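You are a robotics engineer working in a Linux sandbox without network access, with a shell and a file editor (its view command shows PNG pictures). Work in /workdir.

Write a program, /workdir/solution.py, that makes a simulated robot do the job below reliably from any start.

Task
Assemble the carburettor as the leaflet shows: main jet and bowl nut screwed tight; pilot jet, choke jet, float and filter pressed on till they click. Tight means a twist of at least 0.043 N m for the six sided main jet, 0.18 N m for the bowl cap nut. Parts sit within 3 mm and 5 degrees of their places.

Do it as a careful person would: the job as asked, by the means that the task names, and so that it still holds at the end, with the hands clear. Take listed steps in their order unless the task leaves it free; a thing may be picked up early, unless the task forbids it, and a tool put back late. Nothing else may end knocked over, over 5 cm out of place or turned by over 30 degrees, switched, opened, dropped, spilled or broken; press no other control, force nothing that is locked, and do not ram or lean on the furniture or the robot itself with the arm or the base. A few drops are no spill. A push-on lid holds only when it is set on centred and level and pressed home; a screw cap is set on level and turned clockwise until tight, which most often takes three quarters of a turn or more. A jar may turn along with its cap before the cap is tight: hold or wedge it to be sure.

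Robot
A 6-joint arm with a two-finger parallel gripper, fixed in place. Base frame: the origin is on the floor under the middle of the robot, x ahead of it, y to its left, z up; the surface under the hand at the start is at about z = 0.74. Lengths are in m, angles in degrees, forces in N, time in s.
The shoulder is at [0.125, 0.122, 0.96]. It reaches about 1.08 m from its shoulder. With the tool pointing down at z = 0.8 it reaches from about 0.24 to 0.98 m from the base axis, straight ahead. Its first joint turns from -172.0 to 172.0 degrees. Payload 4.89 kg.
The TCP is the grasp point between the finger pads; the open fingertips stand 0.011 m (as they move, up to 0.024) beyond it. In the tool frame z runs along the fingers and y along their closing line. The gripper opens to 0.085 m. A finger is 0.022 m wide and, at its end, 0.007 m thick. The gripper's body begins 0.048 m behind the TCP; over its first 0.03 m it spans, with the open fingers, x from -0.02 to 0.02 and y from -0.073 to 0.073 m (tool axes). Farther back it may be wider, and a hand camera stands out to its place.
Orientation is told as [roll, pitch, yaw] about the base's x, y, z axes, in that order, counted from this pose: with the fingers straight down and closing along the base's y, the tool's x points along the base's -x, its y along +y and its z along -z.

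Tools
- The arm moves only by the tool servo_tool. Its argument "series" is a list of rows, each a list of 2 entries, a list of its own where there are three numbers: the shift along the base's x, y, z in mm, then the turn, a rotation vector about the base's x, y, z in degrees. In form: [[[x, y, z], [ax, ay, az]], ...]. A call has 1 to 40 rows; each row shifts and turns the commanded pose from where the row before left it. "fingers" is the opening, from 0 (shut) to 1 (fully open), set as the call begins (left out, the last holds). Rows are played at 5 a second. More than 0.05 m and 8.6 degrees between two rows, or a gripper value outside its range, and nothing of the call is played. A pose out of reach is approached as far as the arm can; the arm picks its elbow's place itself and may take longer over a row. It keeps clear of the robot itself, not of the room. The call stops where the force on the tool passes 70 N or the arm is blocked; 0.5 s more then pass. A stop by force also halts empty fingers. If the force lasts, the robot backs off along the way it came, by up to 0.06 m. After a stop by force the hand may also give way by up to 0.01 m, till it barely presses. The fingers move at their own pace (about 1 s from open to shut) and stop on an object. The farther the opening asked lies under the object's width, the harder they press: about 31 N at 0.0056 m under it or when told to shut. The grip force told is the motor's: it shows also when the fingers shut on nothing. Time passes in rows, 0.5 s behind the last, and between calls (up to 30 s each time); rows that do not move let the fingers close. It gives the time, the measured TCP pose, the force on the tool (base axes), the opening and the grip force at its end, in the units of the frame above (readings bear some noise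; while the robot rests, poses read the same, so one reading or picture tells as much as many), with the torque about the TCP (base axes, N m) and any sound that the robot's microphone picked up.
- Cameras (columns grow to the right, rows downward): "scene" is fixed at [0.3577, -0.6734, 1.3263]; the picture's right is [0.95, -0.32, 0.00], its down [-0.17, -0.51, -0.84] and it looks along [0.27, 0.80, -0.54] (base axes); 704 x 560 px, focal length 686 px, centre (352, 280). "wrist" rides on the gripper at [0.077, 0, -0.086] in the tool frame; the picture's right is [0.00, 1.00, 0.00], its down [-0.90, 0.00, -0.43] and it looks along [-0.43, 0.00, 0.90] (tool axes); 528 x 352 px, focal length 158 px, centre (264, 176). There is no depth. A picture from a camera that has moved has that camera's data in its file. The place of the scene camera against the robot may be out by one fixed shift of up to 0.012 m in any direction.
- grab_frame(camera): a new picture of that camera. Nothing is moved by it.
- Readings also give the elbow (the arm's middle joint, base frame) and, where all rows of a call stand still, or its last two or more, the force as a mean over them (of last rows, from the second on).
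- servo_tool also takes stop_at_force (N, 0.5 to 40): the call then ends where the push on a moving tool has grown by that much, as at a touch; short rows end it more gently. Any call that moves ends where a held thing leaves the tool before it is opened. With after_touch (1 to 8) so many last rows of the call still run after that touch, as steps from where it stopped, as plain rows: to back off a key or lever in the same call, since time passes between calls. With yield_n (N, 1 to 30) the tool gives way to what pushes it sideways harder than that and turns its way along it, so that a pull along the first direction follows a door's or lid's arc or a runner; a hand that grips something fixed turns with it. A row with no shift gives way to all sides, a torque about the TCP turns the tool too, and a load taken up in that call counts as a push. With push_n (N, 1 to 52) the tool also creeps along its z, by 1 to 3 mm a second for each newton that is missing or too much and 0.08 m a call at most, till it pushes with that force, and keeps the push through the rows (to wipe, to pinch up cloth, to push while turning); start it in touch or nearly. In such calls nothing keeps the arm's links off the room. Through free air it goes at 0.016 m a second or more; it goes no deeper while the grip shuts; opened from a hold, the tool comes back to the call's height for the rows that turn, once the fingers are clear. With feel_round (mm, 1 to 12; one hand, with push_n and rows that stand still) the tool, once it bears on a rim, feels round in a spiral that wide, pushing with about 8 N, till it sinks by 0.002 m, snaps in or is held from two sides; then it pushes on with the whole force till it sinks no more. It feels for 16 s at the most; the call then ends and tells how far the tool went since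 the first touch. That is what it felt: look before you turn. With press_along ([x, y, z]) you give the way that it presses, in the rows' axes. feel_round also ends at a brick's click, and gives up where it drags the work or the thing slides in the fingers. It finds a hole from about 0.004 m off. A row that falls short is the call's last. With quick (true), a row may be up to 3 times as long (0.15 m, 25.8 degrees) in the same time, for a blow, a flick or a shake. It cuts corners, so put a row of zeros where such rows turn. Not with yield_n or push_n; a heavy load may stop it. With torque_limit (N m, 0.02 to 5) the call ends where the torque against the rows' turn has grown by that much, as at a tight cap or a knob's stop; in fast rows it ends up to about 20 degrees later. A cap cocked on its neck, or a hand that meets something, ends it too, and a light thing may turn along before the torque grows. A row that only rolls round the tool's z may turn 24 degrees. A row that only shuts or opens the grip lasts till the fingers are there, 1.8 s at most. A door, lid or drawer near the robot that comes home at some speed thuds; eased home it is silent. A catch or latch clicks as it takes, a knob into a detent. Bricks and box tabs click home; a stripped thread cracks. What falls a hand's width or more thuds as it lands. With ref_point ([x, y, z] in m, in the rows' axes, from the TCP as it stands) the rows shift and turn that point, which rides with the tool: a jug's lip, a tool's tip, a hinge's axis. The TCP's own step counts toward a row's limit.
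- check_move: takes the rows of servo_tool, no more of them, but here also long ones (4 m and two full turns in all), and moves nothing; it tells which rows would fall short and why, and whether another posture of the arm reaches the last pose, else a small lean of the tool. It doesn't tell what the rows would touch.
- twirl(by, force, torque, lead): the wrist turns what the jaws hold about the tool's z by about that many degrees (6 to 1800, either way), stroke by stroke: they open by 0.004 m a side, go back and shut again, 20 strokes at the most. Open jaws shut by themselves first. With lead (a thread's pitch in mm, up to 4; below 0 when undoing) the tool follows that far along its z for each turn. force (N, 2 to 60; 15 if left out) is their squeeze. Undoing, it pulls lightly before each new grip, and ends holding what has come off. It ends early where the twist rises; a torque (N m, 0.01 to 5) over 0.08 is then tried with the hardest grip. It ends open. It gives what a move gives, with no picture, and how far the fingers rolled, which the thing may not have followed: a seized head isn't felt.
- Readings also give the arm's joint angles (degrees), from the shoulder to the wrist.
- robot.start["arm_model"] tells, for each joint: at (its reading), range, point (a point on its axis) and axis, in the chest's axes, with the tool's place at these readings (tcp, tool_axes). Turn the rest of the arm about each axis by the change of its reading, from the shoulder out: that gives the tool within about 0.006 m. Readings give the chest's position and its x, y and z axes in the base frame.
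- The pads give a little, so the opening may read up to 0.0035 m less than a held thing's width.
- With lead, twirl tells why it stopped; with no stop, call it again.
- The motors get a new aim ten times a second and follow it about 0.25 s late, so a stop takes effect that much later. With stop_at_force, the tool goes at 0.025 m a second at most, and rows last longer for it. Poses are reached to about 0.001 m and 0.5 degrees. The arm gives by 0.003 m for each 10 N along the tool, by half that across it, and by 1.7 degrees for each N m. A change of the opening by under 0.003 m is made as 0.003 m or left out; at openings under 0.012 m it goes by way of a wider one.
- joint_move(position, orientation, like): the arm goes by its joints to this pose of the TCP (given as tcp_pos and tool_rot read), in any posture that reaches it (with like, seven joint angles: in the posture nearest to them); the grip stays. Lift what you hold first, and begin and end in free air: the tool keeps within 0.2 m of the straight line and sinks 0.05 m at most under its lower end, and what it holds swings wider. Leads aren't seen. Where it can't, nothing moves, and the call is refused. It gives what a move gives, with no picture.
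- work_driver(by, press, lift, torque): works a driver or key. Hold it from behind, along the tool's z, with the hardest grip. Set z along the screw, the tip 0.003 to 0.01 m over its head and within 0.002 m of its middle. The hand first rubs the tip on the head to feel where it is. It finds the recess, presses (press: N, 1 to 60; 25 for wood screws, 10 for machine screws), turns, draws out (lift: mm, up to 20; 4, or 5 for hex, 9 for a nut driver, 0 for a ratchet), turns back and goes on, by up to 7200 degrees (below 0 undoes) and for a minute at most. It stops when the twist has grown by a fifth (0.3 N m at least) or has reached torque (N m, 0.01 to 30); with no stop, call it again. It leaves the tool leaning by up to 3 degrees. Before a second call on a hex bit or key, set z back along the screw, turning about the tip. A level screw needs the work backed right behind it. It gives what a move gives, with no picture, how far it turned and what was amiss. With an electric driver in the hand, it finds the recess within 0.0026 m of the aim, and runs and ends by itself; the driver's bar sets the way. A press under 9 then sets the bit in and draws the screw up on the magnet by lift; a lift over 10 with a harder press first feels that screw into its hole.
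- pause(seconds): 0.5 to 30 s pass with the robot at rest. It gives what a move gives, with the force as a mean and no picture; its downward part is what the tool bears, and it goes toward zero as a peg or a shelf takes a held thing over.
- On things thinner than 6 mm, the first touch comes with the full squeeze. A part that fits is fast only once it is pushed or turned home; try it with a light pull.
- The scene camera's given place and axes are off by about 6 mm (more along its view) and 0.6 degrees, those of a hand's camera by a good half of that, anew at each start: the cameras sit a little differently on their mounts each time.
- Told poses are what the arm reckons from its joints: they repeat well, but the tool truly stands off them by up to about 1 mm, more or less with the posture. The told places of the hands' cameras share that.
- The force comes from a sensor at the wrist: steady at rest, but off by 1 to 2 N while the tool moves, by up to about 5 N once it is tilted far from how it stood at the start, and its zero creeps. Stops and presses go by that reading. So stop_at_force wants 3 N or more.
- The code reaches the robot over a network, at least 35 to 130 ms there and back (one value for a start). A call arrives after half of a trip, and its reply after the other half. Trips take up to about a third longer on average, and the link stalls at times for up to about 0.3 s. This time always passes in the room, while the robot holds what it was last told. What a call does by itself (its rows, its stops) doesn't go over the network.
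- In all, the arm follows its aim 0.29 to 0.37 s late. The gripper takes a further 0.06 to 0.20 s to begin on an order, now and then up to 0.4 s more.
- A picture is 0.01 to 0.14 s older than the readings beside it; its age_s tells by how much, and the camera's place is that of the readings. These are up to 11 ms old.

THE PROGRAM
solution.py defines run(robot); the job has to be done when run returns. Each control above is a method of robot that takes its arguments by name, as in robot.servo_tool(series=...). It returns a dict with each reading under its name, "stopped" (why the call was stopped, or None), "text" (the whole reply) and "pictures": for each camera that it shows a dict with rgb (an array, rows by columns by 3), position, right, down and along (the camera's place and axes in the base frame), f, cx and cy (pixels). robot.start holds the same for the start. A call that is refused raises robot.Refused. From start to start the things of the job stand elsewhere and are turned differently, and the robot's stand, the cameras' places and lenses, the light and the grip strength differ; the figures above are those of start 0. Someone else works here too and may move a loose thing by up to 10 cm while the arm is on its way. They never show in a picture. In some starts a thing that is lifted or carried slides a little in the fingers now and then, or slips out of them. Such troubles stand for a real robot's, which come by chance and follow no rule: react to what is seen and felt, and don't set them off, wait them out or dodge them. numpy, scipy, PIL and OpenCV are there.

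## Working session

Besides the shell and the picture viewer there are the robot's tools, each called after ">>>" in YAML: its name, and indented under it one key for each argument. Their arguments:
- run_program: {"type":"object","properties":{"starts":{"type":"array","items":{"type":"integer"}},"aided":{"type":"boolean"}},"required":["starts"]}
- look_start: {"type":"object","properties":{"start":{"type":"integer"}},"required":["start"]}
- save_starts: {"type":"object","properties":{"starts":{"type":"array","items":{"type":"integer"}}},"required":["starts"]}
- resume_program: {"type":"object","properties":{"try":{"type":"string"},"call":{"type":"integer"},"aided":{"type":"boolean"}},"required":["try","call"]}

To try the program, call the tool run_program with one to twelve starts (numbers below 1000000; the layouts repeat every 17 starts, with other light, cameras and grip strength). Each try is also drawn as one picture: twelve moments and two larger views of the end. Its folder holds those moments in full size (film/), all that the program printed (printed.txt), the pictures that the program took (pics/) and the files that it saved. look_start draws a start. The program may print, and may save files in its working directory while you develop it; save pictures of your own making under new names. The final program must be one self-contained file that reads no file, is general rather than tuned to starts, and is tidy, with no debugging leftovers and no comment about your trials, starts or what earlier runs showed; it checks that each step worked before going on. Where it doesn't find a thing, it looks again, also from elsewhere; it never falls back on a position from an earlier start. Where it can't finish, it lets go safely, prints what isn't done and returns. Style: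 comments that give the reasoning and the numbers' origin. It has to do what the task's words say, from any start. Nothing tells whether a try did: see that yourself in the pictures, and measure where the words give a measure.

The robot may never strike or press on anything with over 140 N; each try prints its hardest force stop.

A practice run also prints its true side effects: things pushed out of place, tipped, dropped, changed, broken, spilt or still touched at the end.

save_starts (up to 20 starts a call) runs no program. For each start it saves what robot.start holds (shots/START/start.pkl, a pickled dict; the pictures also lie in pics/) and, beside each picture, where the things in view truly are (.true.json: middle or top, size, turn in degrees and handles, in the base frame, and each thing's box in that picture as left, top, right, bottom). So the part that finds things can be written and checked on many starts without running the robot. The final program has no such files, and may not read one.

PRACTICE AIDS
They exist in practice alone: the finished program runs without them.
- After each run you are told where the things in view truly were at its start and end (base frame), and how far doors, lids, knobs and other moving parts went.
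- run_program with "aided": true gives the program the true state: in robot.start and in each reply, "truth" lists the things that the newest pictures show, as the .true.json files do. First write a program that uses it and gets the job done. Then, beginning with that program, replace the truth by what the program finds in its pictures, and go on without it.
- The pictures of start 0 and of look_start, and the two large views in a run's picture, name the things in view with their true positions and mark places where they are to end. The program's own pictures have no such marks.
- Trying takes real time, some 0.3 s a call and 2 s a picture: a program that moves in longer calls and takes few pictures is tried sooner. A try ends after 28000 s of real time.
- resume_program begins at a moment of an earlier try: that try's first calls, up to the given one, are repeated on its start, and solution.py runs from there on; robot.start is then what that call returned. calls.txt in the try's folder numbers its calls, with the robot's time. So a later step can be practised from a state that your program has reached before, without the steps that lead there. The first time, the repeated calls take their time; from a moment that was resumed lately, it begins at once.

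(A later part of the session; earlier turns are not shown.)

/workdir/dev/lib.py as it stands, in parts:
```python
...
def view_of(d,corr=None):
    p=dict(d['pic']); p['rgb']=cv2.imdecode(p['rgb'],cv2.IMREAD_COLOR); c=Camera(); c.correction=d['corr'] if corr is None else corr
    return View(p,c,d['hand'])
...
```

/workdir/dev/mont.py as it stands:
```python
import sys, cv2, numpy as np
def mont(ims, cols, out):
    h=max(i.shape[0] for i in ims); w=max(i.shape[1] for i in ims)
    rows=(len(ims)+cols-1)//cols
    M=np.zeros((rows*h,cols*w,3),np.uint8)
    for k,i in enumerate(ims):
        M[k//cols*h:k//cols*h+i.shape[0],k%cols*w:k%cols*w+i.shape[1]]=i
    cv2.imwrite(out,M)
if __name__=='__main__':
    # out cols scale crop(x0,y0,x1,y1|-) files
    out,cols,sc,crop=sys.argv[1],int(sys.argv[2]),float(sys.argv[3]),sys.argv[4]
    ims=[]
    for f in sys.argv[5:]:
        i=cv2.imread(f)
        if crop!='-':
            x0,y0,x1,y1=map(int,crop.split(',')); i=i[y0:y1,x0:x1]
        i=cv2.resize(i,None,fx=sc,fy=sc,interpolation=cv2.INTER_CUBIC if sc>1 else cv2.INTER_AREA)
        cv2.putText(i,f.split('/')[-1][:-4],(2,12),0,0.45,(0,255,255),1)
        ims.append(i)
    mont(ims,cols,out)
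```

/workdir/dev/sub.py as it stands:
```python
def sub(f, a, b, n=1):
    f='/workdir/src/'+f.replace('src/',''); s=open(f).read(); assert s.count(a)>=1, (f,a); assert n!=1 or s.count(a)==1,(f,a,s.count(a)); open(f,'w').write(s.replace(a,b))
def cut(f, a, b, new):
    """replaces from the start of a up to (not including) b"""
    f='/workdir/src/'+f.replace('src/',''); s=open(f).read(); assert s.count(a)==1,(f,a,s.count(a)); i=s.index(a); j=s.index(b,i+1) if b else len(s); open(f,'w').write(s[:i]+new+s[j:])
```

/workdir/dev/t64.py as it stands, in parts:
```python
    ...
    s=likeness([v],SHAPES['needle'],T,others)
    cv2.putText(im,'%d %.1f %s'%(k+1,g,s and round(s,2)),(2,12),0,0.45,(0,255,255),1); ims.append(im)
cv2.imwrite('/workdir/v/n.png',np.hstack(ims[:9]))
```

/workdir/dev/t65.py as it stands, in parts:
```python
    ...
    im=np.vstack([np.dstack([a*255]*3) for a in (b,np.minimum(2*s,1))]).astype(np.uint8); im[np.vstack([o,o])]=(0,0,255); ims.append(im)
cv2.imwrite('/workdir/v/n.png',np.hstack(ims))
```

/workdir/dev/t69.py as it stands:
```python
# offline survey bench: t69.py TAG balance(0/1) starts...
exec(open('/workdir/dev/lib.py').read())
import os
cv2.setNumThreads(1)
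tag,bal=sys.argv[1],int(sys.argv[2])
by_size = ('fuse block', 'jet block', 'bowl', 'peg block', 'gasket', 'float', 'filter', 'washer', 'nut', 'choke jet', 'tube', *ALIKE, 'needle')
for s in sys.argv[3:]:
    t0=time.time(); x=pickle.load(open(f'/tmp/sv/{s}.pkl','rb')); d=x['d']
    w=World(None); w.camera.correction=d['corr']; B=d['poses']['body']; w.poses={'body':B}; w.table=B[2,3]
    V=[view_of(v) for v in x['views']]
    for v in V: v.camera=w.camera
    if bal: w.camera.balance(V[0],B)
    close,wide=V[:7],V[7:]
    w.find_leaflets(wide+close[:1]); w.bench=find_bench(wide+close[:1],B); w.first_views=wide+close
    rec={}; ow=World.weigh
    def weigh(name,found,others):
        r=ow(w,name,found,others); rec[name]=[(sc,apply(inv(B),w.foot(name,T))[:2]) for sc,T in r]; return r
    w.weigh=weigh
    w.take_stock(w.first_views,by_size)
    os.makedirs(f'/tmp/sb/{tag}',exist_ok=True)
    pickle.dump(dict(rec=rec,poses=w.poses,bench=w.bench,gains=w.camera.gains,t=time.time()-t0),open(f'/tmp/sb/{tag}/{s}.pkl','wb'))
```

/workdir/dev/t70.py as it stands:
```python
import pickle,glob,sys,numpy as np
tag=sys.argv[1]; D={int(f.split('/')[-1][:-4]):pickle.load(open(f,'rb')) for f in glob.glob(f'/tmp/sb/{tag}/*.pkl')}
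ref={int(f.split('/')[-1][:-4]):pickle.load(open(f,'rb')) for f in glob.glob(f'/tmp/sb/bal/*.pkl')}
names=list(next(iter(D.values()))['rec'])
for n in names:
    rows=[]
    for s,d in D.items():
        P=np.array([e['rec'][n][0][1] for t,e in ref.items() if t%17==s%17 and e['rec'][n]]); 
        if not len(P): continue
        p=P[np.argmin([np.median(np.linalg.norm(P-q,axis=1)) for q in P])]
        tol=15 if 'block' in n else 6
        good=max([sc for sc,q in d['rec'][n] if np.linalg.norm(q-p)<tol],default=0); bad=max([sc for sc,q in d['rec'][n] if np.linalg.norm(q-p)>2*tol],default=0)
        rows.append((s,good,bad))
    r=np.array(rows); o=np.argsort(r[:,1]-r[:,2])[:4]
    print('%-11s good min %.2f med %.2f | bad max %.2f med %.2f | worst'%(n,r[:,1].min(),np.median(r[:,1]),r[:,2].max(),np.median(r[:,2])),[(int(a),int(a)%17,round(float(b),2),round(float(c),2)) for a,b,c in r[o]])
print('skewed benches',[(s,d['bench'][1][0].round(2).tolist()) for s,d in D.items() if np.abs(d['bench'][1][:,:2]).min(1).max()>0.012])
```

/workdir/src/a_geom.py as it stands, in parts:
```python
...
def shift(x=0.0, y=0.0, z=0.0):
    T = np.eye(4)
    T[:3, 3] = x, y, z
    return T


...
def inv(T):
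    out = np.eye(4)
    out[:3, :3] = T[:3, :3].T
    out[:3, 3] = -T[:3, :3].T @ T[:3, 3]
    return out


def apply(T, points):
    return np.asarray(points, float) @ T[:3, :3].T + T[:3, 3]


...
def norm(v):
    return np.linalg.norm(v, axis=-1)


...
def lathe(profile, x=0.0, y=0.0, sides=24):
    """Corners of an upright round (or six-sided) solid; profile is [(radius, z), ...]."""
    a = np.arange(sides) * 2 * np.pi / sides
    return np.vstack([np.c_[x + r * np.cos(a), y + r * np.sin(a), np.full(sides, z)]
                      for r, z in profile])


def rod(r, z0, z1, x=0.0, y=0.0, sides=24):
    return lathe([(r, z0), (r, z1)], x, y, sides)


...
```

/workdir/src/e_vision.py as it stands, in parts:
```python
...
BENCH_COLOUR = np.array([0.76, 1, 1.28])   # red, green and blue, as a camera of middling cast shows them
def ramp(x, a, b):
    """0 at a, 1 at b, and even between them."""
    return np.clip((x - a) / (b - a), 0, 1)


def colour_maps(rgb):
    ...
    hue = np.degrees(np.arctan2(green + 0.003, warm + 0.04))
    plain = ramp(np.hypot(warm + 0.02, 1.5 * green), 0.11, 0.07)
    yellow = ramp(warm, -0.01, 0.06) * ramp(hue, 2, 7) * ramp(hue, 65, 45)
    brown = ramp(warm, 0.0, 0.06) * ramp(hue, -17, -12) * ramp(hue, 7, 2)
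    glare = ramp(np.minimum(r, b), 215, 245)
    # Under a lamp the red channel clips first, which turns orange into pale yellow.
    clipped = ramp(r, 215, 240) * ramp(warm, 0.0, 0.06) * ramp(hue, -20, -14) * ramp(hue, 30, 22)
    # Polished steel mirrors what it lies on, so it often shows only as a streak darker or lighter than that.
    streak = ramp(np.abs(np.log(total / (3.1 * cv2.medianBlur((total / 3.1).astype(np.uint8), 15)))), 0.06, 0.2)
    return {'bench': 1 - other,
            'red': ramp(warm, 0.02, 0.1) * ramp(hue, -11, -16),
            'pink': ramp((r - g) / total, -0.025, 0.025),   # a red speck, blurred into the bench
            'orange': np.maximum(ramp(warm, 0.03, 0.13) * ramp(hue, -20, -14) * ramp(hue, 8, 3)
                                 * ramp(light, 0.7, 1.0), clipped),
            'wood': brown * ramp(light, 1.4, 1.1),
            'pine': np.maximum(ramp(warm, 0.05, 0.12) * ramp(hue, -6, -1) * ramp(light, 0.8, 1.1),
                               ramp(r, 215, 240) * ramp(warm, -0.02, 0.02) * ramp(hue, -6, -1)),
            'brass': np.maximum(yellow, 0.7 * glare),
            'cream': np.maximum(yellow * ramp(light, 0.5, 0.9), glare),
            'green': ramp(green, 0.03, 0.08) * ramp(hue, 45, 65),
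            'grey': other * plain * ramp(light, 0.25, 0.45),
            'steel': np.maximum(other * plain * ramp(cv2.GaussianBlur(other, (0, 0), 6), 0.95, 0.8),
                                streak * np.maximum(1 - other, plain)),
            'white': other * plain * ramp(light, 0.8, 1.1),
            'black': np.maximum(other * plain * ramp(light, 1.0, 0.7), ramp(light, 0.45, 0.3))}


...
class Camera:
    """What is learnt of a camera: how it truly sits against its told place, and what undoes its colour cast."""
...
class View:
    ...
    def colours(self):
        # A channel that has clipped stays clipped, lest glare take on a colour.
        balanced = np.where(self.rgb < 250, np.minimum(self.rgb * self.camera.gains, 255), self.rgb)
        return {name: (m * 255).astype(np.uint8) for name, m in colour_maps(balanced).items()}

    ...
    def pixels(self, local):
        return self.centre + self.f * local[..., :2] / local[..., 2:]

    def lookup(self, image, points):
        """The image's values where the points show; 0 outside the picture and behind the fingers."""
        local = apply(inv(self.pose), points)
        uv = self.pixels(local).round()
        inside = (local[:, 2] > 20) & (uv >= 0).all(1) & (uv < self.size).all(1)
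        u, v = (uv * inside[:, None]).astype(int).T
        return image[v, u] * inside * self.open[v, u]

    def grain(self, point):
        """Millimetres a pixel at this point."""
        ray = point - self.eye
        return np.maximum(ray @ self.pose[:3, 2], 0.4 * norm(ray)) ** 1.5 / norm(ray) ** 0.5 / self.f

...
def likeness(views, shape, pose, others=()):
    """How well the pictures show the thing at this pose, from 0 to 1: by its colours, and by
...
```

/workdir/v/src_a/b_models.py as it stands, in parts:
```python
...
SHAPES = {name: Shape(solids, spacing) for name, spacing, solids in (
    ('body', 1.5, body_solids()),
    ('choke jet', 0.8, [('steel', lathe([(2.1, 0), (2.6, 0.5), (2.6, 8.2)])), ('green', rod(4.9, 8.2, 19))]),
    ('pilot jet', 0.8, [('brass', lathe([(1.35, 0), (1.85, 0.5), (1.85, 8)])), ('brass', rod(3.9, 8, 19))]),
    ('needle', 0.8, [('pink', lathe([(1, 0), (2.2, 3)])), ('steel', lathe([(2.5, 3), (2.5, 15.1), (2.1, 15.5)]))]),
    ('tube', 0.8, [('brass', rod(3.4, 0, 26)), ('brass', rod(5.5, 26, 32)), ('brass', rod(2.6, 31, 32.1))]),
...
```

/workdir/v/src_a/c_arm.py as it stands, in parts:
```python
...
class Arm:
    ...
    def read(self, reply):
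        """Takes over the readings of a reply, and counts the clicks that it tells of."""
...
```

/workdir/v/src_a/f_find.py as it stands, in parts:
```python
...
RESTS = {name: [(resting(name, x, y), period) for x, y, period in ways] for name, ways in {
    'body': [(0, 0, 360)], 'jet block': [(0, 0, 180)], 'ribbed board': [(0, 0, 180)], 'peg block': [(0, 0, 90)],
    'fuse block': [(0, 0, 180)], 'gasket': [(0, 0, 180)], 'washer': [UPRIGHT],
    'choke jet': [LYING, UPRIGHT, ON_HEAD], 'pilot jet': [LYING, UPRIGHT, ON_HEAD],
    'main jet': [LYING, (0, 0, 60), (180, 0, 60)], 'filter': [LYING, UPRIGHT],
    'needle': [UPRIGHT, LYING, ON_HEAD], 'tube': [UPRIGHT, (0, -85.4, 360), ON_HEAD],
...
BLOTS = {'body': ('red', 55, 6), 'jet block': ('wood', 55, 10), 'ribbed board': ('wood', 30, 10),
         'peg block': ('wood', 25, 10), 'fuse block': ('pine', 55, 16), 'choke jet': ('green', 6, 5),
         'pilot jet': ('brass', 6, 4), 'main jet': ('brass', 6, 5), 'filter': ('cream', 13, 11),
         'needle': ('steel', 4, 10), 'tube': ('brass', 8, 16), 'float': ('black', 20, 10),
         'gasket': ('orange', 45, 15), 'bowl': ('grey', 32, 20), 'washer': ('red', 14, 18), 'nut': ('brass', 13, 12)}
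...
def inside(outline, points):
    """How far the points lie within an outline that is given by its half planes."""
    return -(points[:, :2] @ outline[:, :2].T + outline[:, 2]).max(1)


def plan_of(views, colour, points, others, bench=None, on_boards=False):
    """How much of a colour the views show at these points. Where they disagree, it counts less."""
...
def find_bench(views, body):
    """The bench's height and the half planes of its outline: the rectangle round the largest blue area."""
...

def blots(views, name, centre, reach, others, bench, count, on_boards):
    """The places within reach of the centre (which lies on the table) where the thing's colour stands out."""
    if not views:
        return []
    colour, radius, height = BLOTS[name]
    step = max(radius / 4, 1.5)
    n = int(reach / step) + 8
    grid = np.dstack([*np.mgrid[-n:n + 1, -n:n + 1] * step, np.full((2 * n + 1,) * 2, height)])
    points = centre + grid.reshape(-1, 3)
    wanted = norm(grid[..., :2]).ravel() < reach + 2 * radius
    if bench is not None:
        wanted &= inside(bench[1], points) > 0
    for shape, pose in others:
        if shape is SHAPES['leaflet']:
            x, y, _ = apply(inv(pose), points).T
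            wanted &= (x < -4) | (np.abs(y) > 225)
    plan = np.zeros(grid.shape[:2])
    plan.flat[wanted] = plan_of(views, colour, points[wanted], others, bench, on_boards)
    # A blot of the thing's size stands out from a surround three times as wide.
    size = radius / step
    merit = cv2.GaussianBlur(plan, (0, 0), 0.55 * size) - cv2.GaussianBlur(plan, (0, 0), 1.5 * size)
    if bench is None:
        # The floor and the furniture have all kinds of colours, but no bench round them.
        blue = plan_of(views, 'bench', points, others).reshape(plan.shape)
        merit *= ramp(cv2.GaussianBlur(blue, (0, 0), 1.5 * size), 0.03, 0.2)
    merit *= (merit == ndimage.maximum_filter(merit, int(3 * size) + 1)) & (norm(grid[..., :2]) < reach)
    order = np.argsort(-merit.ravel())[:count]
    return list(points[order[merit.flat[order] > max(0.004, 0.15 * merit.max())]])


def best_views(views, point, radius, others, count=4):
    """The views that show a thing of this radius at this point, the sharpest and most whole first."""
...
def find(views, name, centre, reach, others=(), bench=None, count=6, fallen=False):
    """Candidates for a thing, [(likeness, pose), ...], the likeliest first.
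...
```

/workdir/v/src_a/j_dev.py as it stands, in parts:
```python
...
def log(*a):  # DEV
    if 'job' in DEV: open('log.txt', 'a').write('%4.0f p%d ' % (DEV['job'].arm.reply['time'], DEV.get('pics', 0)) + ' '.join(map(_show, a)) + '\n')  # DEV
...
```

```bash
cd /workdir && cat > dev/t71.py <<'E'
# needle blot rank over all surveys
exec(open('/workdir/dev/lib.py').read())
cv2.setNumThreads(1)
ref={int(f.split('/')[-1][:-4]):pickle.load(open(f,'rb')) for f in glob.glob(f'/tmp/sb/bal/*.pkl')}
def where(s,n='needle'):
    P=np.array([e['rec'][n][0][1] for t,e in ref.items() if t%17==s%17 and e['rec'][n] and e['rec'][n][0][0]>0.36])
    return P[np.argmin([np.median(np.linalg.norm(P-q,axis=1)) for q in P])]
def load(s):
    x=pickle.load(open(f'/tmp/sv/{s}.pkl','rb')); e=ref[s]; c=Camera(); c.correction=x['d']['corr']; c.gains=e['gains']
    V=[view_of(v) for v in x['views']]
    for v in V: v.camera=c
    B=e['poses']['body']
    return V[7:]+V[:7],B,[(SHAPES[n],T) for n,T in e['poses'].items() if n!='needle'],e['bench'],apply(B,np.r_[where(s),0])
if __name__=='__main__':
  if len(sys.argv)==1:
    for lay in range(17):
        print(lay,where(lay).round(),[(s,round(float(max([sc for sc,q in e['rec']['needle'] if norm(q-where(s))<6],default=0)),2)) for s,e in sorted(ref.items()) if s%17==lay])
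  for s in map(int,sys.argv[1:]):
    V,B,others,bench,P=load(s); bl=blots(V,'needle',B[:3,3],480,others,bench,40,False)
    rank=next((k for k,b in enumerate(bl) if norm((b-P)[:2])<7),None)
    T=shift(*P)@RESTS['needle'][0][0]; near=best_views(V,P+(0,0,10),SHAPES['needle'].radius,others)
    print(s,s%17,'rank',rank,'of',len(bl),'like',likeness(near,SHAPES['needle'],T,others),[apply(inv(B),b)[:2].round().tolist() for b in bl[:5]],flush=True)
E
python3 dev/t71.py; python3 dev/t71.py 26 150 128 127
```

```text
0 [ -80. -132.] [(0, 0.65), (34, 0.73), (102, 0.7), (136, 0.6), (153, 0.66)]
1 [ 97. 119.] [(1, 0.69), (18, 0.59), (35, 0.64), (103, 0.53), (120, 0.56), (137, 0.69), (154, 0.65)]
2 [ 79. 226.] [(2, 0.51), (19, 0.57), (104, 0.63), (121, 0.57), (138, 0.61), (155, 0.61)]
3 [-94.   7.] [(3, 0.66), (20, 0.51), (105, 0.42), (122, 0.51), (139, 0.51), (156, 0.47)]
4 [-187.  -57.] [(4, 0.53), (21, 0.55), (106, 0.54), (123, 0.55), (140, 0.56), (157, 0.44)]
5 [ -10. -137.] [(5, 0.63), (22, 0.61), (107, 0.69), (124, 0.53), (141, 0.48), (158, 0.6)]
6 [  30. -127.] [(6, 0.6), (23, 0.72), (108, 0.66), (125, 0.69), (142, 0.65), (159, 0.57)]
7 [ 53. -52.] [(7, 0.48), (24, 0.54), (109, 0.51), (126, 0.58), (143, 0.49), (160, 0.51), (194, 0.44), (211, 0.49), (1010, 0.54)]
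8 [-191.  213.] [(25, 0.38), (110, 0.31), (127, 0.0), (144, 0.46), (161, 0.39)]
9 [-28. 341.] [(9, 0.41), (26, 0.0), (111, 0.44), (128, 0.0), (145, 0.44), (162, 0.34)]
10 [-76. -97.] [(10, 0.59), (27, 0.61), (112, 0.64), (129, 0.6), (146, 0.6), (163, 0.58)]
11 [-148.  140.] [(28, 0.57), (45, 0.51), (113, 0.52), (130, 0.47), (147, 0.41)]
12 [ 55. 125.] [(29, 0.62), (63, 0.54), (114, 0.53), (131, 0.61), (148, 0.65)]
13 [92.  5.] [(13, 0.56), (30, 0.46), (47, 0.68), (115, 0.58), (132, 0.55), (149, 0.67)]
14 [-153.  -35.] [(31, 0.48), (116, 0.48), (133, 0.5), (150, 0.0)]
15 [ 38. 279.] [(32, 0.49), (100, 0.58), (117, 0.53), (134, 0.44), (151, 0.41)]
16 [-76. 325.] [(33, 0.41), (50, 0.48), (101, 0.47), (118, 0.44), (135, 0.39), (152, 0.41)]
26 9 rank 12 of 40 like 0.41113234335595034 [[-158.0, -76.0], [221.0, 281.0], [-66.0, -94.0], [-131.0, -100.0], [-69.0, -370.0]]
150 14 rank 15 of 40 like 0.3449964261225512 [[135.0, 121.0], [125.0, 102.0], [185.0, 128.0], [195.0, 131.0], [32.0, -378.0]]
128 9 rank 11 of 40 like 0.16235367665834707 [[-93.0, 313.0], [30.0, -376.0], [-86.0, 345.0], [334.0, 336.0], [-107.0, 342.0]]
127 8 rank 20 of 33 like 0.22560439926527995 [[-185.0, -65.0], [342.0, 277.0], [333.0, 279.0], [324.0, 279.0], [303.0, 282.0]]
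```

```bash
cd /workdir && cat > dev/t72.py <<'E'
src=open('/workdir/dev/t71.py').read().split("if __name__")[0]; exec(src)
rows=[]
for s in map(int,sys.argv[1:]):
    V,B,others,bench,P=load(s); T=shift(*P)@RESTS['needle'][0][0]; P=P+(0,0,8); ims=[]
    for v in best_views(V,P,8,others,4):
        u=v.pixels(apply(inv(v.pose),P[None]))[0]; g=v.grain(P); r=int(25/g)
        lo=np.clip(u-r,0,None).astype(int); hi=np.minimum(u+r,v.size).astype(int)
        c=lambda a:cv2.resize(a[lo[1]:hi[1],lo[0]:hi[0]],(150,150),interpolation=cv2.INTER_NEAREST)
        im=np.hstack([c(v.rgb[...,::-1]),np.dstack([c(v.colours['steel'])]*3)]).copy(); sc=likeness([v],SHAPES['needle'],T,others)
        cv2.putText(im,'%d %.1f %s'%(s,g,sc and round(sc,2)),(2,12),0,0.45,(0,255,255),1); ims.append(im)
    while len(ims)<4: ims.append(np.zeros((150,300,3),np.uint8))
    rows.append(np.hstack(ims))
cv2.imwrite('/workdir/v/n.png',np.vstack(rows))
E
python3 dev/t72.py 26 128 127 150 110 162
```

```text
(no output)
```

View /workdir/v/n.png

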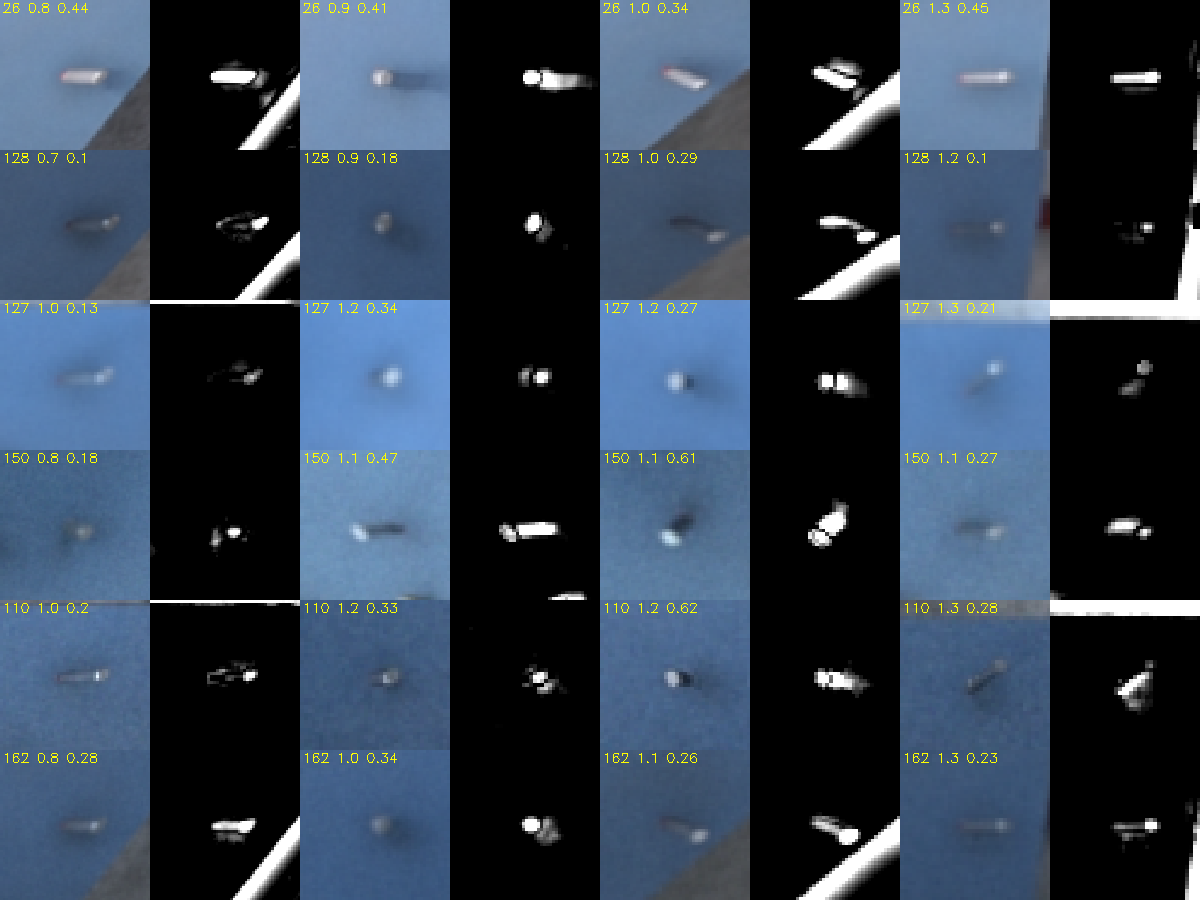

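```bash
cd /workdir && cat > dev/t73.py <<'E'
src=open('/workdir/dev/t71.py').read().split("if __name__")[0]; exec(src)
import os; os.makedirs('/tmp/pl',exist_ok=True)
for s in map(int,sys.argv[1:]):
    V,B,others,bench,P=load(s); centre=B[:3,3]; reach=480; step=1.5; n=int(reach/step)+8; out={}
    for height in (10,13,15.5):
        grid = np.dstack([*np.mgrid[-n:n + 1, -n:n + 1] * step, np.full((2 * n + 1,) * 2, height)])
        points = centre + grid.reshape(-1, 3); wanted = (norm(grid[..., :2]).ravel() < reach + 8) & (inside(bench[1], points) > 0)
        for shape, pose in others:
            if shape is SHAPES['leaflet']:
                x, y, _ = apply(inv(pose), points).T; wanted &= (x < -4) | (np.abs(y) > 225)
        plan = np.zeros(grid.shape[:2]); plan.flat[wanted] = plan_of(V, 'steel', points[wanted], others, bench, False)
        out[height]=(plan*255).astype(np.uint8)
    pickle.dump((out,(P-centre)[:2]/step+n),open(f'/tmp/pl/{s}.pkl','wb'))
E
export OMP_NUM_THREADS=1 OPENBLAS_NUM_THREADS=1; S=($(ls /tmp/sv | sed 's/.pkl//' | sort -n)); time (python3 dev/t73.py ${S[@]:0:50} & python3 dev/t73.py ${S[@]:50}; wait) 2>&1 | tail -3
cat > dev/t74.py <<'E'
import pickle,glob,numpy as np,cv2
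from scipy import ndimage
D={int(f[8:-4]):pickle.load(open(f,'rb')) for f in glob.glob('/tmp/pl/*.pkl')}
def rank(plan,p,radius,lines):
    plan=plan.astype(np.float32)/255; size=radius/1.5
    merit = cv2.GaussianBlur(plan, (0, 0), 0.55 * size) - cv2.GaussianBlur(plan, (0, 0), 1.5 * size)
    peak=merit==cv2.dilate(merit,np.ones((int(3*size)+1,)*2))
    if lines:
        a=np.radians(np.arange(0,180,10)); ring=np.round(lines*size*np.c_[np.cos(a),np.sin(a)]).astype(int)
        wide=cv2.dilate(merit,np.ones((3,3)))
        merit=merit-np.max([(np.roll(wide,d,(0,1))+np.roll(wide,-d,(0,1)))/2 for d in ring],0).clip(0)
    merit*=peak
    o=np.argsort(-merit.ravel())[:60]; q=np.c_[np.unravel_index(o,merit.shape)]
    k=np.nonzero(np.linalg.norm(q-p,axis=1)<4.5)[0]
    return (k[0],merit.flat[o[k[0]]]/merit.max()) if len(k) else (60,0)
for h in (10,13,15.5):
  for radius in (3,4):
    for lines in (0,3.5):
        r=np.array([(s,*rank(d[0][h],d[1],radius,lines)) for s,d in D.items()]); o=np.argsort(-r[:,1])[:6]
        print(h,radius,lines,'mean %.1f'%r[:,1].mean(),'>=10:',(r[:,1]>=10).sum(),'minratio %.2f'%r[:,2].min(),r[o,:2].astype(int).tolist(),flush=True)
E
python3 dev/t74.py
```

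```text
10 3 0 mean 1.2 >=10: 4 minratio 0.33 [[150, 20], [127, 19], [135, 11], [26, 10], [118, 6], [128, 6]]
10 3 3.5 mean 0.5 >=10: 0 minratio 0.44 [[152, 7], [26, 6], [135, 4], [117, 4], [128, 3], [150, 3]]
10 4 0 mean 1.2 >=10: 4 minratio 0.29 [[127, 21], [150, 16], [26, 15], [128, 13], [135, 7], [118, 6]]
10 4 3.5 mean 0.4 >=10: 0 minratio 0.43 [[26, 4], [33, 3], [128, 3], [110, 3], [162, 3], [161, 2]]
13 3 0 mean 0.5 >=10: 1 minratio 0.42 [[150, 23], [26, 6], [30, 4], [103, 3], [127, 3], [18, 2]]
13 3 3.5 mean 0.1 >=10: 0 minratio 0.61 [[150, 3], [138, 2], [103, 2], [18, 2], [127, 1], [26, 1]]
13 4 0 mean 0.8 >=10: 2 minratio 0.33 [[150, 22], [26, 15], [127, 7], [103, 4], [152, 3], [144, 2]]
13 4 3.5 mean 0.1 >=10: 0 minratio 0.51 [[150, 3], [26, 2], [103, 2], [18, 2], [125, 1], [153, 1]]
15.5 3 0 mean 0.8 >=10: 4 minratio 0.45 [[150, 25], [20, 17], [26, 12], [30, 10], [103, 2], [122, 2]]
15.5 3 3.5 mean 0.2 >=10: 0 minratio 0.63 [[20, 5], [30, 4], [150, 3], [103, 2], [153, 1], [18, 1]]
15.5 4 0 mean 1.3 >=10: 4 minratio 0.33 [[26, 23], [150, 23], [20, 21], [30, 10], [13, 6], [133, 6]]
15.5 4 3.5 mean 0.4 >=10: 1 minratio 0.54 [[20, 10], [30, 6], [150, 5], [153, 3], [103, 3], [26, 2]]
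real	3m1.104s
user	5m44.101s
sys	0m8.592s
```

```bash
cd /workdir && for r in runs/05[2-7]_start*; do [ -f $r/log.txt ] && awk -v r=${r##*/} '/see needle/ && !d {s=s" "$5} /plan needle/ {d=1} END{printf "%s:%s | ", substr(r,10), s}' $r/log.txt; done | tr -d '[,' ; echo
```

```text
112: 0.39 0.7 | 113: 0.53 | 114: 0.68 | 115: 0.56 | 116: 0.62 | 117: 0.49 | 118: 0.56 | 119: 0.63 | 120: 0.63 | 121: 0.58 | 122: 0.59 | 123: 0.63 | 115: 0.63 | 120: 0.66 | 124: 0.58 | 125: 0.63 | 126: 0.29 0.37 0.27 0.36 0.36 0.26 0.29 0.43 | 132: 0.4 0.09 0.44 | 127: 0.5 | 128: 0.49 | 129: 0.49 | 130: 0.45 | 131: 0.49 | 133: 0.69 | 134: 0.49 | 135: 0.6 | 136: 0.73 | 137: 0.6 | 138: 0.43 0.53 | 139: 0.63 | 136: | 140: 0.48 | 141: 0.66 | 142: 0.54 | 143: 0.4 0.37 0.34 0.35 0.31 0.26 0.36 | 144: 0.51 | 145: 0.55 | 146: 0.29 0.37 0.4 | 147: 0.43 0.63 | 148: 0.57 | 149: 0.54 | 150: 0.69 | 151: 0.52 | 152: 0.6 | 153: 0.6 | 154: 0.66 | 155: 0.51 | 156: 0.7 | 157: 0.35 0.61 | 158: 0.36 0.69 | 159: 0.62 | 160: 0.48 | 161: 0.65 | 162: 0.53 | 163: 0.42 0.73 | 
```

```bash
cd /workdir && cat > /tmp/e.py <<'E'
import sys; sys.path.insert(0,'/workdir/dev')
from sub import sub
sub('src/f_find.py',"'needle': ('steel', 4, 10)","'needle': ('steel', 3, 13)")
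sub('src/f_find.py','''def blots(views, name, centre, reach, others, bench, count, on_boards):
    """The places within reach of the centre (which lies on the table) where the thing's colour stands out."""
    if not views:
        return []
    colour, radius, height = BLOTS[name]
''','''def blots(views, name, centre, reach, others, bench, count, fallen):
    """The places within reach of the centre (which lies on the table) where the thing's colour stands out."""
    if not views:
        return []
    colour, radius, height = BLOTS[name]
    # A fallen part lies low, on the table or on a board.
    height = min(height, 8) if fallen else height
''')
sub('src/f_find.py',"others, bench, on_boards)\n    # A blot","others, bench, fallen)\n    # A blot")
sub('src/f_find.py','''    merit *= (merit == ndimage.maximum_filter(merit, int(3 * size) + 1)) & (norm(grid[..., :2]) < reach)
''','''    peaks = (merit == ndimage.maximum_filter(merit, int(3 * size) + 1)) & (norm(grid[..., :2]) < reach)
    if colour == 'steel':
        # Any edge looks like a streak of steel, but it runs on to both sides, farther than the needle is long.
        wide, ends = ndimage.maximum_filter(merit, 3), np.round(rod(10.5 / step, 0, 0, sides=36)[:18, :2]).astype(int)
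        merit -= np.max([np.roll(wide, d, (0, 1)) + np.roll(wide, -d, (0, 1)) for d in ends], 0).clip(0) / 2
    merit *= peaks
''')
E
python3 /tmp/e.py; cat > dev/t75.py <<'E'
# needle good/bad over surveys: t75.py TAG starts...
src=open('/workdir/dev/t71.py').read().split("if __name__")[0]; exec(src)
import os; tag=sys.argv[1]; os.makedirs(f'/tmp/nd/{tag}',exist_ok=True)
for s in map(int,sys.argv[2:]):
    V,B,others,bench,P=load(s)
    f=find(V,'needle',B[:3,3],480,others,bench,10,False)
    pickle.dump(([(sc,norm((T[:3,3]-P)[:2]),T) for sc,T in f]),open(f'/tmp/nd/{tag}/{s}.pkl','wb'))
E
cat > dev/t76.py <<'E'
import pickle,glob,sys,numpy as np
r=[]
for f in glob.glob(f'/tmp/nd/{sys.argv[1]}/*.pkl'):
    d=pickle.load(open(f,'rb')); r.append((int(f.split('/')[-1][:-4]),max([x[0] for x in d if x[1]<5],default=0),max([x[0] for x in d if x[1]>10],default=0)))
r=np.array(r); o=np.argsort(r[:,1]-r[:,2])[:8]
print('good',np.percentile(r[:,1],[0,5,25,50]).round(2),'bad',np.percentile(r[:,2],[50,75,95,100]).round(2),r[o].round(2).tolist())
E
export OMP_NUM_THREADS=1 OPENBLAS_NUM_THREADS=1; S=($(ls /tmp/sv | sed 's/.pkl//' | sort -n)); time (python3 dev/t75.py a ${S[@]:0:50} & python3 dev/t75.py a ${S[@]:50}; wait) 2>&1 | tail -3; python3 dev/t76.py a; sed -n 75,86p src/a_geom.py
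```

```text
good [0.27 0.38 0.47 0.54] bad [0.17 0.19 0.27 0.33] [[128.0, 0.27, 0.19], [150.0, 0.35, 0.25], [26.0, 0.45, 0.33], [127.0, 0.28, 0.13], [162.0, 0.34, 0.17], [110.0, 0.31, 0.13], [151.0, 0.41, 0.19], [161.0, 0.39, 0.17]]
def box(x0, x1, y0, y1, z0, z1):
    return np.array([(x, y, z) for x in (x0, x1) for y in (y0, y1) for z in (z0, z1)], float)


def lathe(profile, x=0.0, y=0.0, sides=24):
    """Corners of an upright round (or six-sided) solid; profile is [(radius, z), ...]."""
    a = np.arange(sides) * 2 * np.pi / sides
    return np.vstack([np.c_[x + r * np.cos(a), y + r * np.sin(a), np.full(sides, z)]
                      for r, z in profile])


def rod(r, z0, z1, x=0.0, y=0.0, sides=24):
real	2m39.741s
user	5m4.265s
sys	0m6.794s
```

```bash
cd /workdir && cp -r src v/src_b && cat > /tmp/e.py <<'E'
import sys; sys.path.insert(0,'/workdir/dev')
from sub import sub
sub('src/e_vision.py','''    streak = ramp(np.abs(np.log(total / (3.1 * cv2.medianBlur((total / 3.1).astype(np.uint8), 15)))), 0.06, 0.2)
''','''    contrast = np.log(total / (3.1 * cv2.medianBlur((total / 3.1).astype(np.uint8), 15)))
    streak = ramp(np.abs(contrast), 0.06, 0.2)
''')
sub('src/e_vision.py','''            'white': other''','''            'pale': ramp(contrast, 0.02, 0.14) * np.maximum(1 - other, plain),   # a steel face that mirrors the ceiling
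            'white': other''')
sub('src/b_models.py',"('steel', lathe([(2.5, 3), (2.5, 15.1), (2.1, 15.5)]))]),","('steel', rod(2.5, 3, 15.1)),\n                     ('pale', lathe([(2.5, 15.1), (2.1, 15.5)]))]),")
E
python3 /tmp/e.py; export OMP_NUM_THREADS=1 OPENBLAS_NUM_THREADS=1; S=($(ls /tmp/sv | sed 's/.pkl//' | sort -n)); time (python3 dev/t75.py b ${S[@]:0:50} & python3 dev/t75.py b ${S[@]:50}; wait) 2>&1 | tail -3; python3 dev/t76.py b
```

```text
good [0.29 0.38 0.47 0.54] bad [0.17 0.2  0.26 0.3 ] [[162.0, 0.34, 0.26], [150.0, 0.35, 0.26], [128.0, 0.29, 0.15], [127.0, 0.29, 0.12], [194.0, 0.42, 0.24], [26.0, 0.46, 0.26], [110.0, 0.38, 0.18], [133.0, 0.49, 0.27]]
real	2m38.902s
user	5m4.449s
sys	0m6.456s
```

```bash
cd /workdir && cp v/src_b/*.py src/ && export OMP_NUM_THREADS=1 OPENBLAS_NUM_THREADS=1; (python3 dev/t69.py raw 0 26 136 153 & python3 dev/t69.py raw 0 100 20 152; wait); python3 - <<'E'
import pickle,numpy as np
for s in (26,136,153,100,20,152):
  for t in ('raw','bal'):
    d=pickle.load(open(f'/tmp/sb/{t}/{s}.pkl','rb')); print(s,t,d['gains'].round(2),' '.join('%s %.2f'%(n[:4],r[0][0] if r else 0) for n,r in d['rec'].items()))
E
cat > dev/t77.py <<'E'
src=open('/workdir/dev/t71.py').read().split("if __name__")[0]; exec(src)
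rows=[]
for s in map(int,sys.argv[1:]):
    V,B,others,bench,P=load(s); P=apply(B,np.r_[where(s,'gasket'),14]); ims=[]
    for v in best_views(V,P,45,[],3):
        u=v.pixels(apply(inv(v.pose),P[None]))[0]; g=v.grain(P); r=int(70/g)
        lo=np.clip(u-r,0,None).astype(int); hi=np.minimum(u+r,v.size).astype(int)
        c=lambda a:cv2.resize(a[lo[1]:hi[1],lo[0]:hi[0]],(200,200),interpolation=cv2.INTER_NEAREST)
        im=np.hstack([c(v.rgb[...,::-1]),np.dstack([c(v.colours['orange'])]*3)]).copy()
        cv2.putText(im,'%d %.1f'%(s,g),(2,12),0,0.45,(0,255,255),1); ims.append(im)
    while len(ims)<3: ims.append(np.zeros((200,400,3),np.uint8))
    rows.append(np.hstack(ims))
cv2.imwrite('/workdir/v/n.png',np.vstack(rows))
E
python3 dev/t77.py 26 136 153 100
```

```text
26 raw [1. 1. 1.] fuse 0.34 jet  0.69 bowl 0.65 peg  0.59 gask 0.42 floa 0.55 filt 0.57 wash 0.65 nut 0.65 chok 0.56 tube 0.56 pilo 0.58 main 0.55 need 0.53
26 bal [0.92 1.   1.04] fuse 0.12 jet  0.68 bowl 0.63 peg  0.53 gask 0.13 floa 0.57 filt 0.53 wash 0.67 nut 0.65 chok 0.55 tube 0.52 pilo 0.63 main 0.64 need 0.33
136 raw [1. 1. 1.] fuse 0.30 jet  0.69 bowl 0.59 peg  0.66 gask 0.38 floa 0.58 filt 0.56 wash 0.71 nut 0.61 chok 0.65 tube 0.57 pilo 0.60 main 0.58 need 0.60
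136 bal [1.01 1.   1.02] fuse 0.29 jet  0.69 bowl 0.59 peg  0.65 gask 0.38 floa 0.58 filt 0.56 wash 0.70 nut 0.61 chok 0.65 tube 0.56 pilo 0.60 main 0.58 need 0.60
153 raw [1. 1. 1.] fuse 0.45 jet  0.65 bowl 0.66 peg  0.61 gask 0.42 floa 0.53 filt 0.59 wash 0.66 nut 0.69 chok 0.62 tube 0.58 pilo 0.63 main 0.68 need 0.68
153 bal [0.96 1.   1.02] fuse 0.46 jet  0.65 bowl 0.66 peg  0.60 gask 0.39 floa 0.54 filt 0.58 wash 0.67 nut 0.68 chok 0.62 tube 0.53 pilo 0.62 main 0.70 need 0.66
100 raw [1. 1. 1.] fuse 0.34 jet  0.67 bowl 0.63 peg  0.57 gask 0.46 floa 0.57 filt 0.61 wash 0.80 nut 0.58 chok 0.58 tube 0.64 pilo 0.67 main 0.62 need 0.56
100 bal [1.07 1.   1.  ] fuse 0.38 jet  0.68 bowl 0.65 peg  0.65 gask 0.45 floa 0.58 filt 0.63 wash 0.78 nut 0.62 chok 0.59 tube 0.65 pilo 0.69 main 0.63 need 0.58
20 raw [1. 1. 1.] fuse 0.49 jet  0.61 bowl 0.61 peg  0.54 gask 0.52 floa 0.51 filt 0.53 wash 0.63 nut 0.60 chok 0.62 tube 0.65 pilo 0.65 main 0.66 need 0.60
20 bal [0.91 1.   1.09] fuse 0.24 jet  0.59 bowl 0.60 peg  0.48 gask 0.44 floa 0.52 filt 0.45 wash 0.63 nut 0.55 chok 0.63 tube 0.62 pilo 0.61 main 0.55 need 0.51
152 raw [1. 1. 1.] fuse 0.47 jet  0.54 bowl 0.70 peg  0.67 gask 0.65 floa 0.47 filt 0.63 wash 0.69 nut 0.69 chok 0.68 tube 0.59 pilo 0.67 main 0.63 need 0.44
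152 bal [0.96 1.   1.07] fuse 0.46 jet  0.53 bowl 0.69 peg  0.64 gask 0.68 floa 0.51 filt 0.62 wash 0.68 nut 0.68 chok 0.69 tube 0.58 pilo 0.65 main 0.62 need 0.41
```

View /workdir/v/n.png

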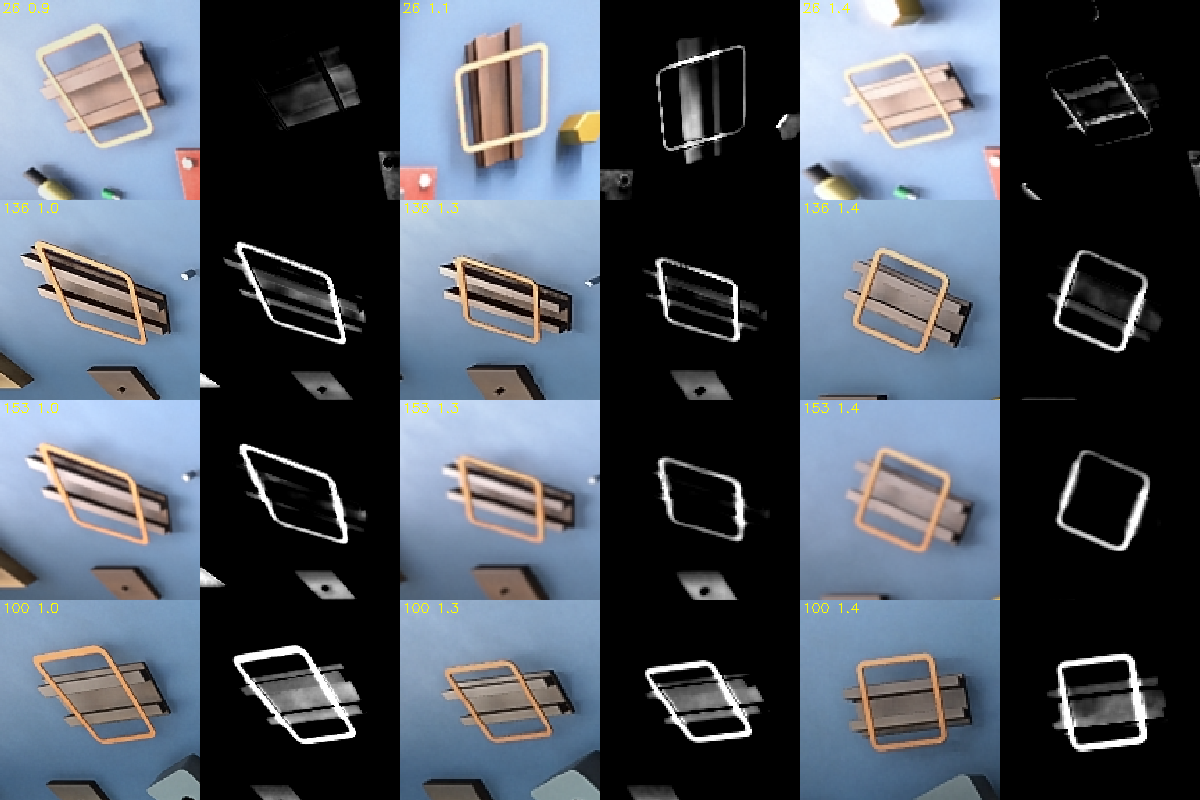

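```bash
cd /workdir && cat > /tmp/e.py <<'E'
import sys; sys.path.insert(0,'/workdir/dev')
from sub import sub
sub('src/e_vision.py','''        # A channel that has clipped stays clipped, lest glare take on a colour.
        balanced = np.where(self.rgb < 250, np.minimum(self.rgb * self.camera.gains, 255), self.rgb)
''','''        # Near the top of its range a channel clips whatever the cast, so the gains fade out there.
        balanced = self.rgb * (1 + (self.camera.gains - 1) * ramp(self.rgb, 235.0, 150.0))
''')
sub('dev/t69.py',"    if bal: w.camera","    if 'BC' in os.environ: BENCH_COLOUR=np.array(eval(os.environ['BC']))\n    if bal: w.camera")
E
python3 /tmp/e.py; export OMP_NUM_THREADS=1 OPENBLAS_NUM_THREADS=1; A="26 20 19 110 152 123 128"; B="1010 101 21 105 45 0 100"
time ( (python3 dev/t69.py raw 0 $A; python3 dev/t69.py mid 1 $A; BC=[0.79,1,1.24] python3 dev/t69.py warm 1 $A) & (python3 dev/t69.py raw 0 $B; python3 dev/t69.py mid 1 $B; BC=[0.79,1,1.24] python3 dev/t69.py warm 1 $B); wait)
for t in raw mid warm; do echo $t; python3 dev/t70.py $t | cut -c1-105; done
```

```text
raw
fuse block  good min 0.00 med 0.44 | bad max 0.11 med 0.04 | worst [(136, 0, 0.0, 0.0), (26, 9, 0.34, 0.0
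jet block   good min 0.52 med 0.65 | bad max 0.22 med 0.14 | worst [(152, 16, 0.54, 0.18), (21, 4, 0.52, 
bowl        good min 0.45 med 0.63 | bad max 0.23 med 0.13 | worst [(1010, 7, 0.45, 0.23), (101, 16, 0.56
peg block   good min 0.47 med 0.61 | bad max 0.39 med 0.28 | worst [(20, 3, 0.54, 0.39), (105, 3, 0.47, 0
gasket      good min 0.38 med 0.59 | bad max 0.32 med 0.19 | worst [(136, 0, 0.38, 0.22), (0, 0, 0.49, 0.
float       good min 0.42 med 0.54 | bad max 0.23 med 0.19 | worst [(101, 16, 0.42, 0.19), (1010, 7, 0.45
filter      good min 0.53 med 0.60 | bad max 0.30 med 0.25 | worst [(105, 3, 0.53, 0.28), (1010, 7, 0.54,
washer      good min 0.57 med 0.69 | bad max 0.25 med 0.00 | worst [(45, 11, 0.73, 0.25), (136, 0, 0.71, 
nut         good min 0.58 med 0.67 | bad max 0.31 med 0.16 | worst [(100, 15, 0.58, 0.31), (136, 0, 0.61,
choke jet   good min 0.54 med 0.62 | bad max 0.23 med 0.00 | worst [(136, 0, 0.65, 0.23), (128, 9, 0.54, 
tube        good min 0.52 med 0.60 | bad max 0.26 med 0.12 | worst [(20, 3, 0.65, 0.26), (136, 0, 0.57, 0
pilot jet   good min 0.53 med 0.61 | bad max 0.55 med 0.46 | worst [(128, 9, 0.56, 0.52), (26, 9, 0.58, 0
main jet    good min 0.46 med 0.62 | bad max 0.60 med 0.51 | worst [(105, 3, 0.46, 0.46), (101, 16, 0.51,
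needle      good min 0.27 med 0.50 | bad max 0.26 med 0.19 | worst [(128, 9, 0.29, 0.19), (105, 3, 0.27, 
skewed benches [(1010, [-1.0, -0.07, 478.75])]
mid
fuse block  good min 0.31 med 0.47 | bad max 0.12 med 0.04 | worst [(26, 9, 0.31, 0.09), (100, 15, 0.36, 
jet block   good min 0.53 med 0.62 | bad max 0.19 med 0.15 | worst [(152, 16, 0.53, 0.15), (101, 16, 0.56
bowl        good min 0.57 med 0.66 | bad max 0.32 med 0.11 | worst [(20, 3, 0.6, 0.32), (26, 9, 0.63, 0.2
peg block   good min 0.50 med 0.64 | bad max 0.34 med 0.28 | worst [(20, 3, 0.5, 0.27), (101, 16, 0.58, 0
gasket      good min 0.40 med 0.62 | bad max 0.31 med 0.15 | worst [(100, 15, 0.45, 0.25), (0, 0, 0.45, 0
float       good min 0.44 med 0.56 | bad max 0.24 med 0.18 | worst [(101, 16, 0.44, 0.19), (1010, 7, 0.51
filter      good min 0.47 med 0.62 | bad max 0.30 med 0.24 | worst [(20, 3, 0.47, 0.27), (26, 9, 0.55, 0.
washer      good min 0.60 med 0.69 | bad max 0.20 med 0.00 | worst [(26, 9, 0.68, 0.2), (20, 3, 0.63, 0.1
nut         good min 0.57 med 0.66 | bad max 0.21 med 0.15 | worst [(100, 15, 0.59, 0.16), (20, 3, 0.57, 
choke jet   good min 0.54 med 0.64 | bad max 0.16 med 0.00 | worst [(26, 9, 0.56, 0.16), (128, 9, 0.54, 0
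tube        good min 0.53 med 0.62 | bad max 0.34 med 0.14 | worst [(26, 9, 0.54, 0.29), (20, 3, 0.62, 0.
pilot jet   good min 0.53 med 0.64 | bad max 0.58 med 0.48 | worst [(101, 16, 0.55, 0.51), (26, 9, 0.63, 
main jet    good min 0.57 med 0.62 | bad max 0.60 med 0.53 | worst [(101, 16, 0.58, 0.52), (20, 3, 0.58, 
needle      good min 0.27 med 0.50 | bad max 0.26 med 0.19 | worst [(128, 9, 0.27, 0.19), (110, 8, 0.31, 
skewed benches [(20, [-0.07, -1.0, -607.07])]
warm
fuse block  good min 0.31 med 0.47 | bad max 0.12 med 0.04 | worst [(26, 9, 0.31, 0.09), (100, 15, 0.36, 
jet block   good min 0.53 med 0.62 | bad max 0.19 med 0.15 | worst [(152, 16, 0.53, 0.15), (101, 16, 0.56
bowl        good min 0.57 med 0.66 | bad max 0.32 med 0.11 | worst [(20, 3, 0.6, 0.32), (26, 9, 0.63, 0.2
peg block   good min 0.50 med 0.64 | bad max 0.34 med 0.28 | worst [(20, 3, 0.5, 0.27), (101, 16, 0.58, 0
gasket      good min 0.40 med 0.62 | bad max 0.31 med 0.15 | worst [(100, 15, 0.45, 0.25), (0, 0, 0.45, 0
float       good min 0.44 med 0.56 | bad max 0.24 med 0.18 | worst [(101, 16, 0.44, 0.19), (1010, 7, 0.51
filter      good min 0.47 med 0.62 | bad max 0.30 med 0.24 | worst [(20, 3, 0.47, 0.27), (26, 9, 0.55, 0.
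washer      good min 0.60 med 0.69 | bad max 0.20 med 0.00 | worst [(26, 9, 0.68, 0.2), (20, 3, 0.63, 0.1
nut         good min 0.57 med 0.66 | bad max 0.21 med 0.15 | worst [(100, 15, 0.59, 0.16), (20, 3, 0.57, 
choke jet   good min 0.54 med 0.64 | bad max 0.16 med 0.00 | worst [(26, 9, 0.56, 0.16), (128, 9, 0.54, 0
tube        good min 0.53 med 0.62 | bad max 0.34 med 0.14 | worst [(26, 9, 0.54, 0.29), (20, 3, 0.62, 0.
pilot jet   good min 0.53 med 0.64 | bad max 0.58 med 0.48 | worst [(101, 16, 0.55, 0.51), (26, 9, 0.63, 
main jet    good min 0.57 med 0.62 | bad max 0.60 med 0.53 | worst [(101, 16, 0.58, 0.52), (20, 3, 0.58, 
needle      good min 0.27 med 0.50 | bad max 0.26 med 0.19 | worst [(128, 9, 0.27, 0.19), (110, 8, 0.31, 
skewed benches [(20, [-0.07, -1.0, -607.07])]Traceback (most recent call last):
  File "/tmp/e.py", line 8, in <module>
    sub('dev/t69.py',"    if bal: w.camera","    if 'BC' in os.environ: BENCH_COLOUR=np.array(eval(os.environ['BC']))\n    if bal: w.camera")
    ~~~^^^^^^^^^^^^^^^^^^^^^^^^^^^^^^^^^^^^^^^^^^^^^^^^^^^^^^^^^^^^^^^^^^^^^^^^^^^^^^^^^^^^^^^^^^^^^^^^^^^^^^^^^^^^^^^^^^^^^^^^^^^^^^^^^^^^^^
  File "/workdir/dev/sub.py", line 2, in sub
    f='/workdir/src/'+f.replace('src/',''); s=open(f).read(); assert s.count(a)>=1, (f,a); assert n!=1 or s.count(a)==1,(f,a,s.count(a)); open(f,'w').write(s.replace(a,b))
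                                              ~~~~^^^
FileNotFoundError: [Errno 2] No such file or directory: '/workdir/src/dev/t69.py'

real	9m13.345s
user	17m36.624s
sys	0m16.606s
```

```bash
cd /workdir && sed -i "s/^    if bal: w.camera/    if 'BC' in os.environ: BENCH_COLOUR=np.array(eval(os.environ['BC']))\n    if bal: w.camera/" dev/t69.py && cat > dev/t78.py <<'E'
src=open('/workdir/dev/t71.py').read().split("if __name__")[0]; exec(src)
ims=[]
for s,raw in ((20,0),(1010,1),(13,0),(26,0)):
    V,B,others,bench,P=load(s)
    if raw: V[0].camera.gains=np.ones(3)
    V=V[:9]; bench=find_bench(V,B)
    x,y=np.mgrid[-400:400:4,-600:600:4]
    pts=apply(B,np.c_[x.ravel(),y.ravel(),np.zeros(x.size)])
    b=plan_of(V,'bench',pts,[(SHAPES['body'],B)]).reshape(x.shape)
    C=np.array([[v.lookup(v.rgb[...,c],pts) for c in (2,1,0)] for v in V]).astype(float); W=(C.sum(1,keepdims=True)>0)/np.array([v.grain(pts)**4 for v in V])[:,None]
    rgb=((C*W).sum(0)/np.maximum(W.sum(0),1e-9)).T.reshape(*x.shape,3)
    o=(np.abs(inside(bench[1],pts))<2).reshape(x.shape)
    im=np.vstack([rgb,np.dstack([b*255]*3)]).astype(np.uint8); im[np.vstack([o,o])]=(0,0,255); ims.append(im)
cv2.imwrite('/workdir/v/n.png',np.hstack(ims))
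E
python3 dev/t78.py
```

```text
(no output)
```

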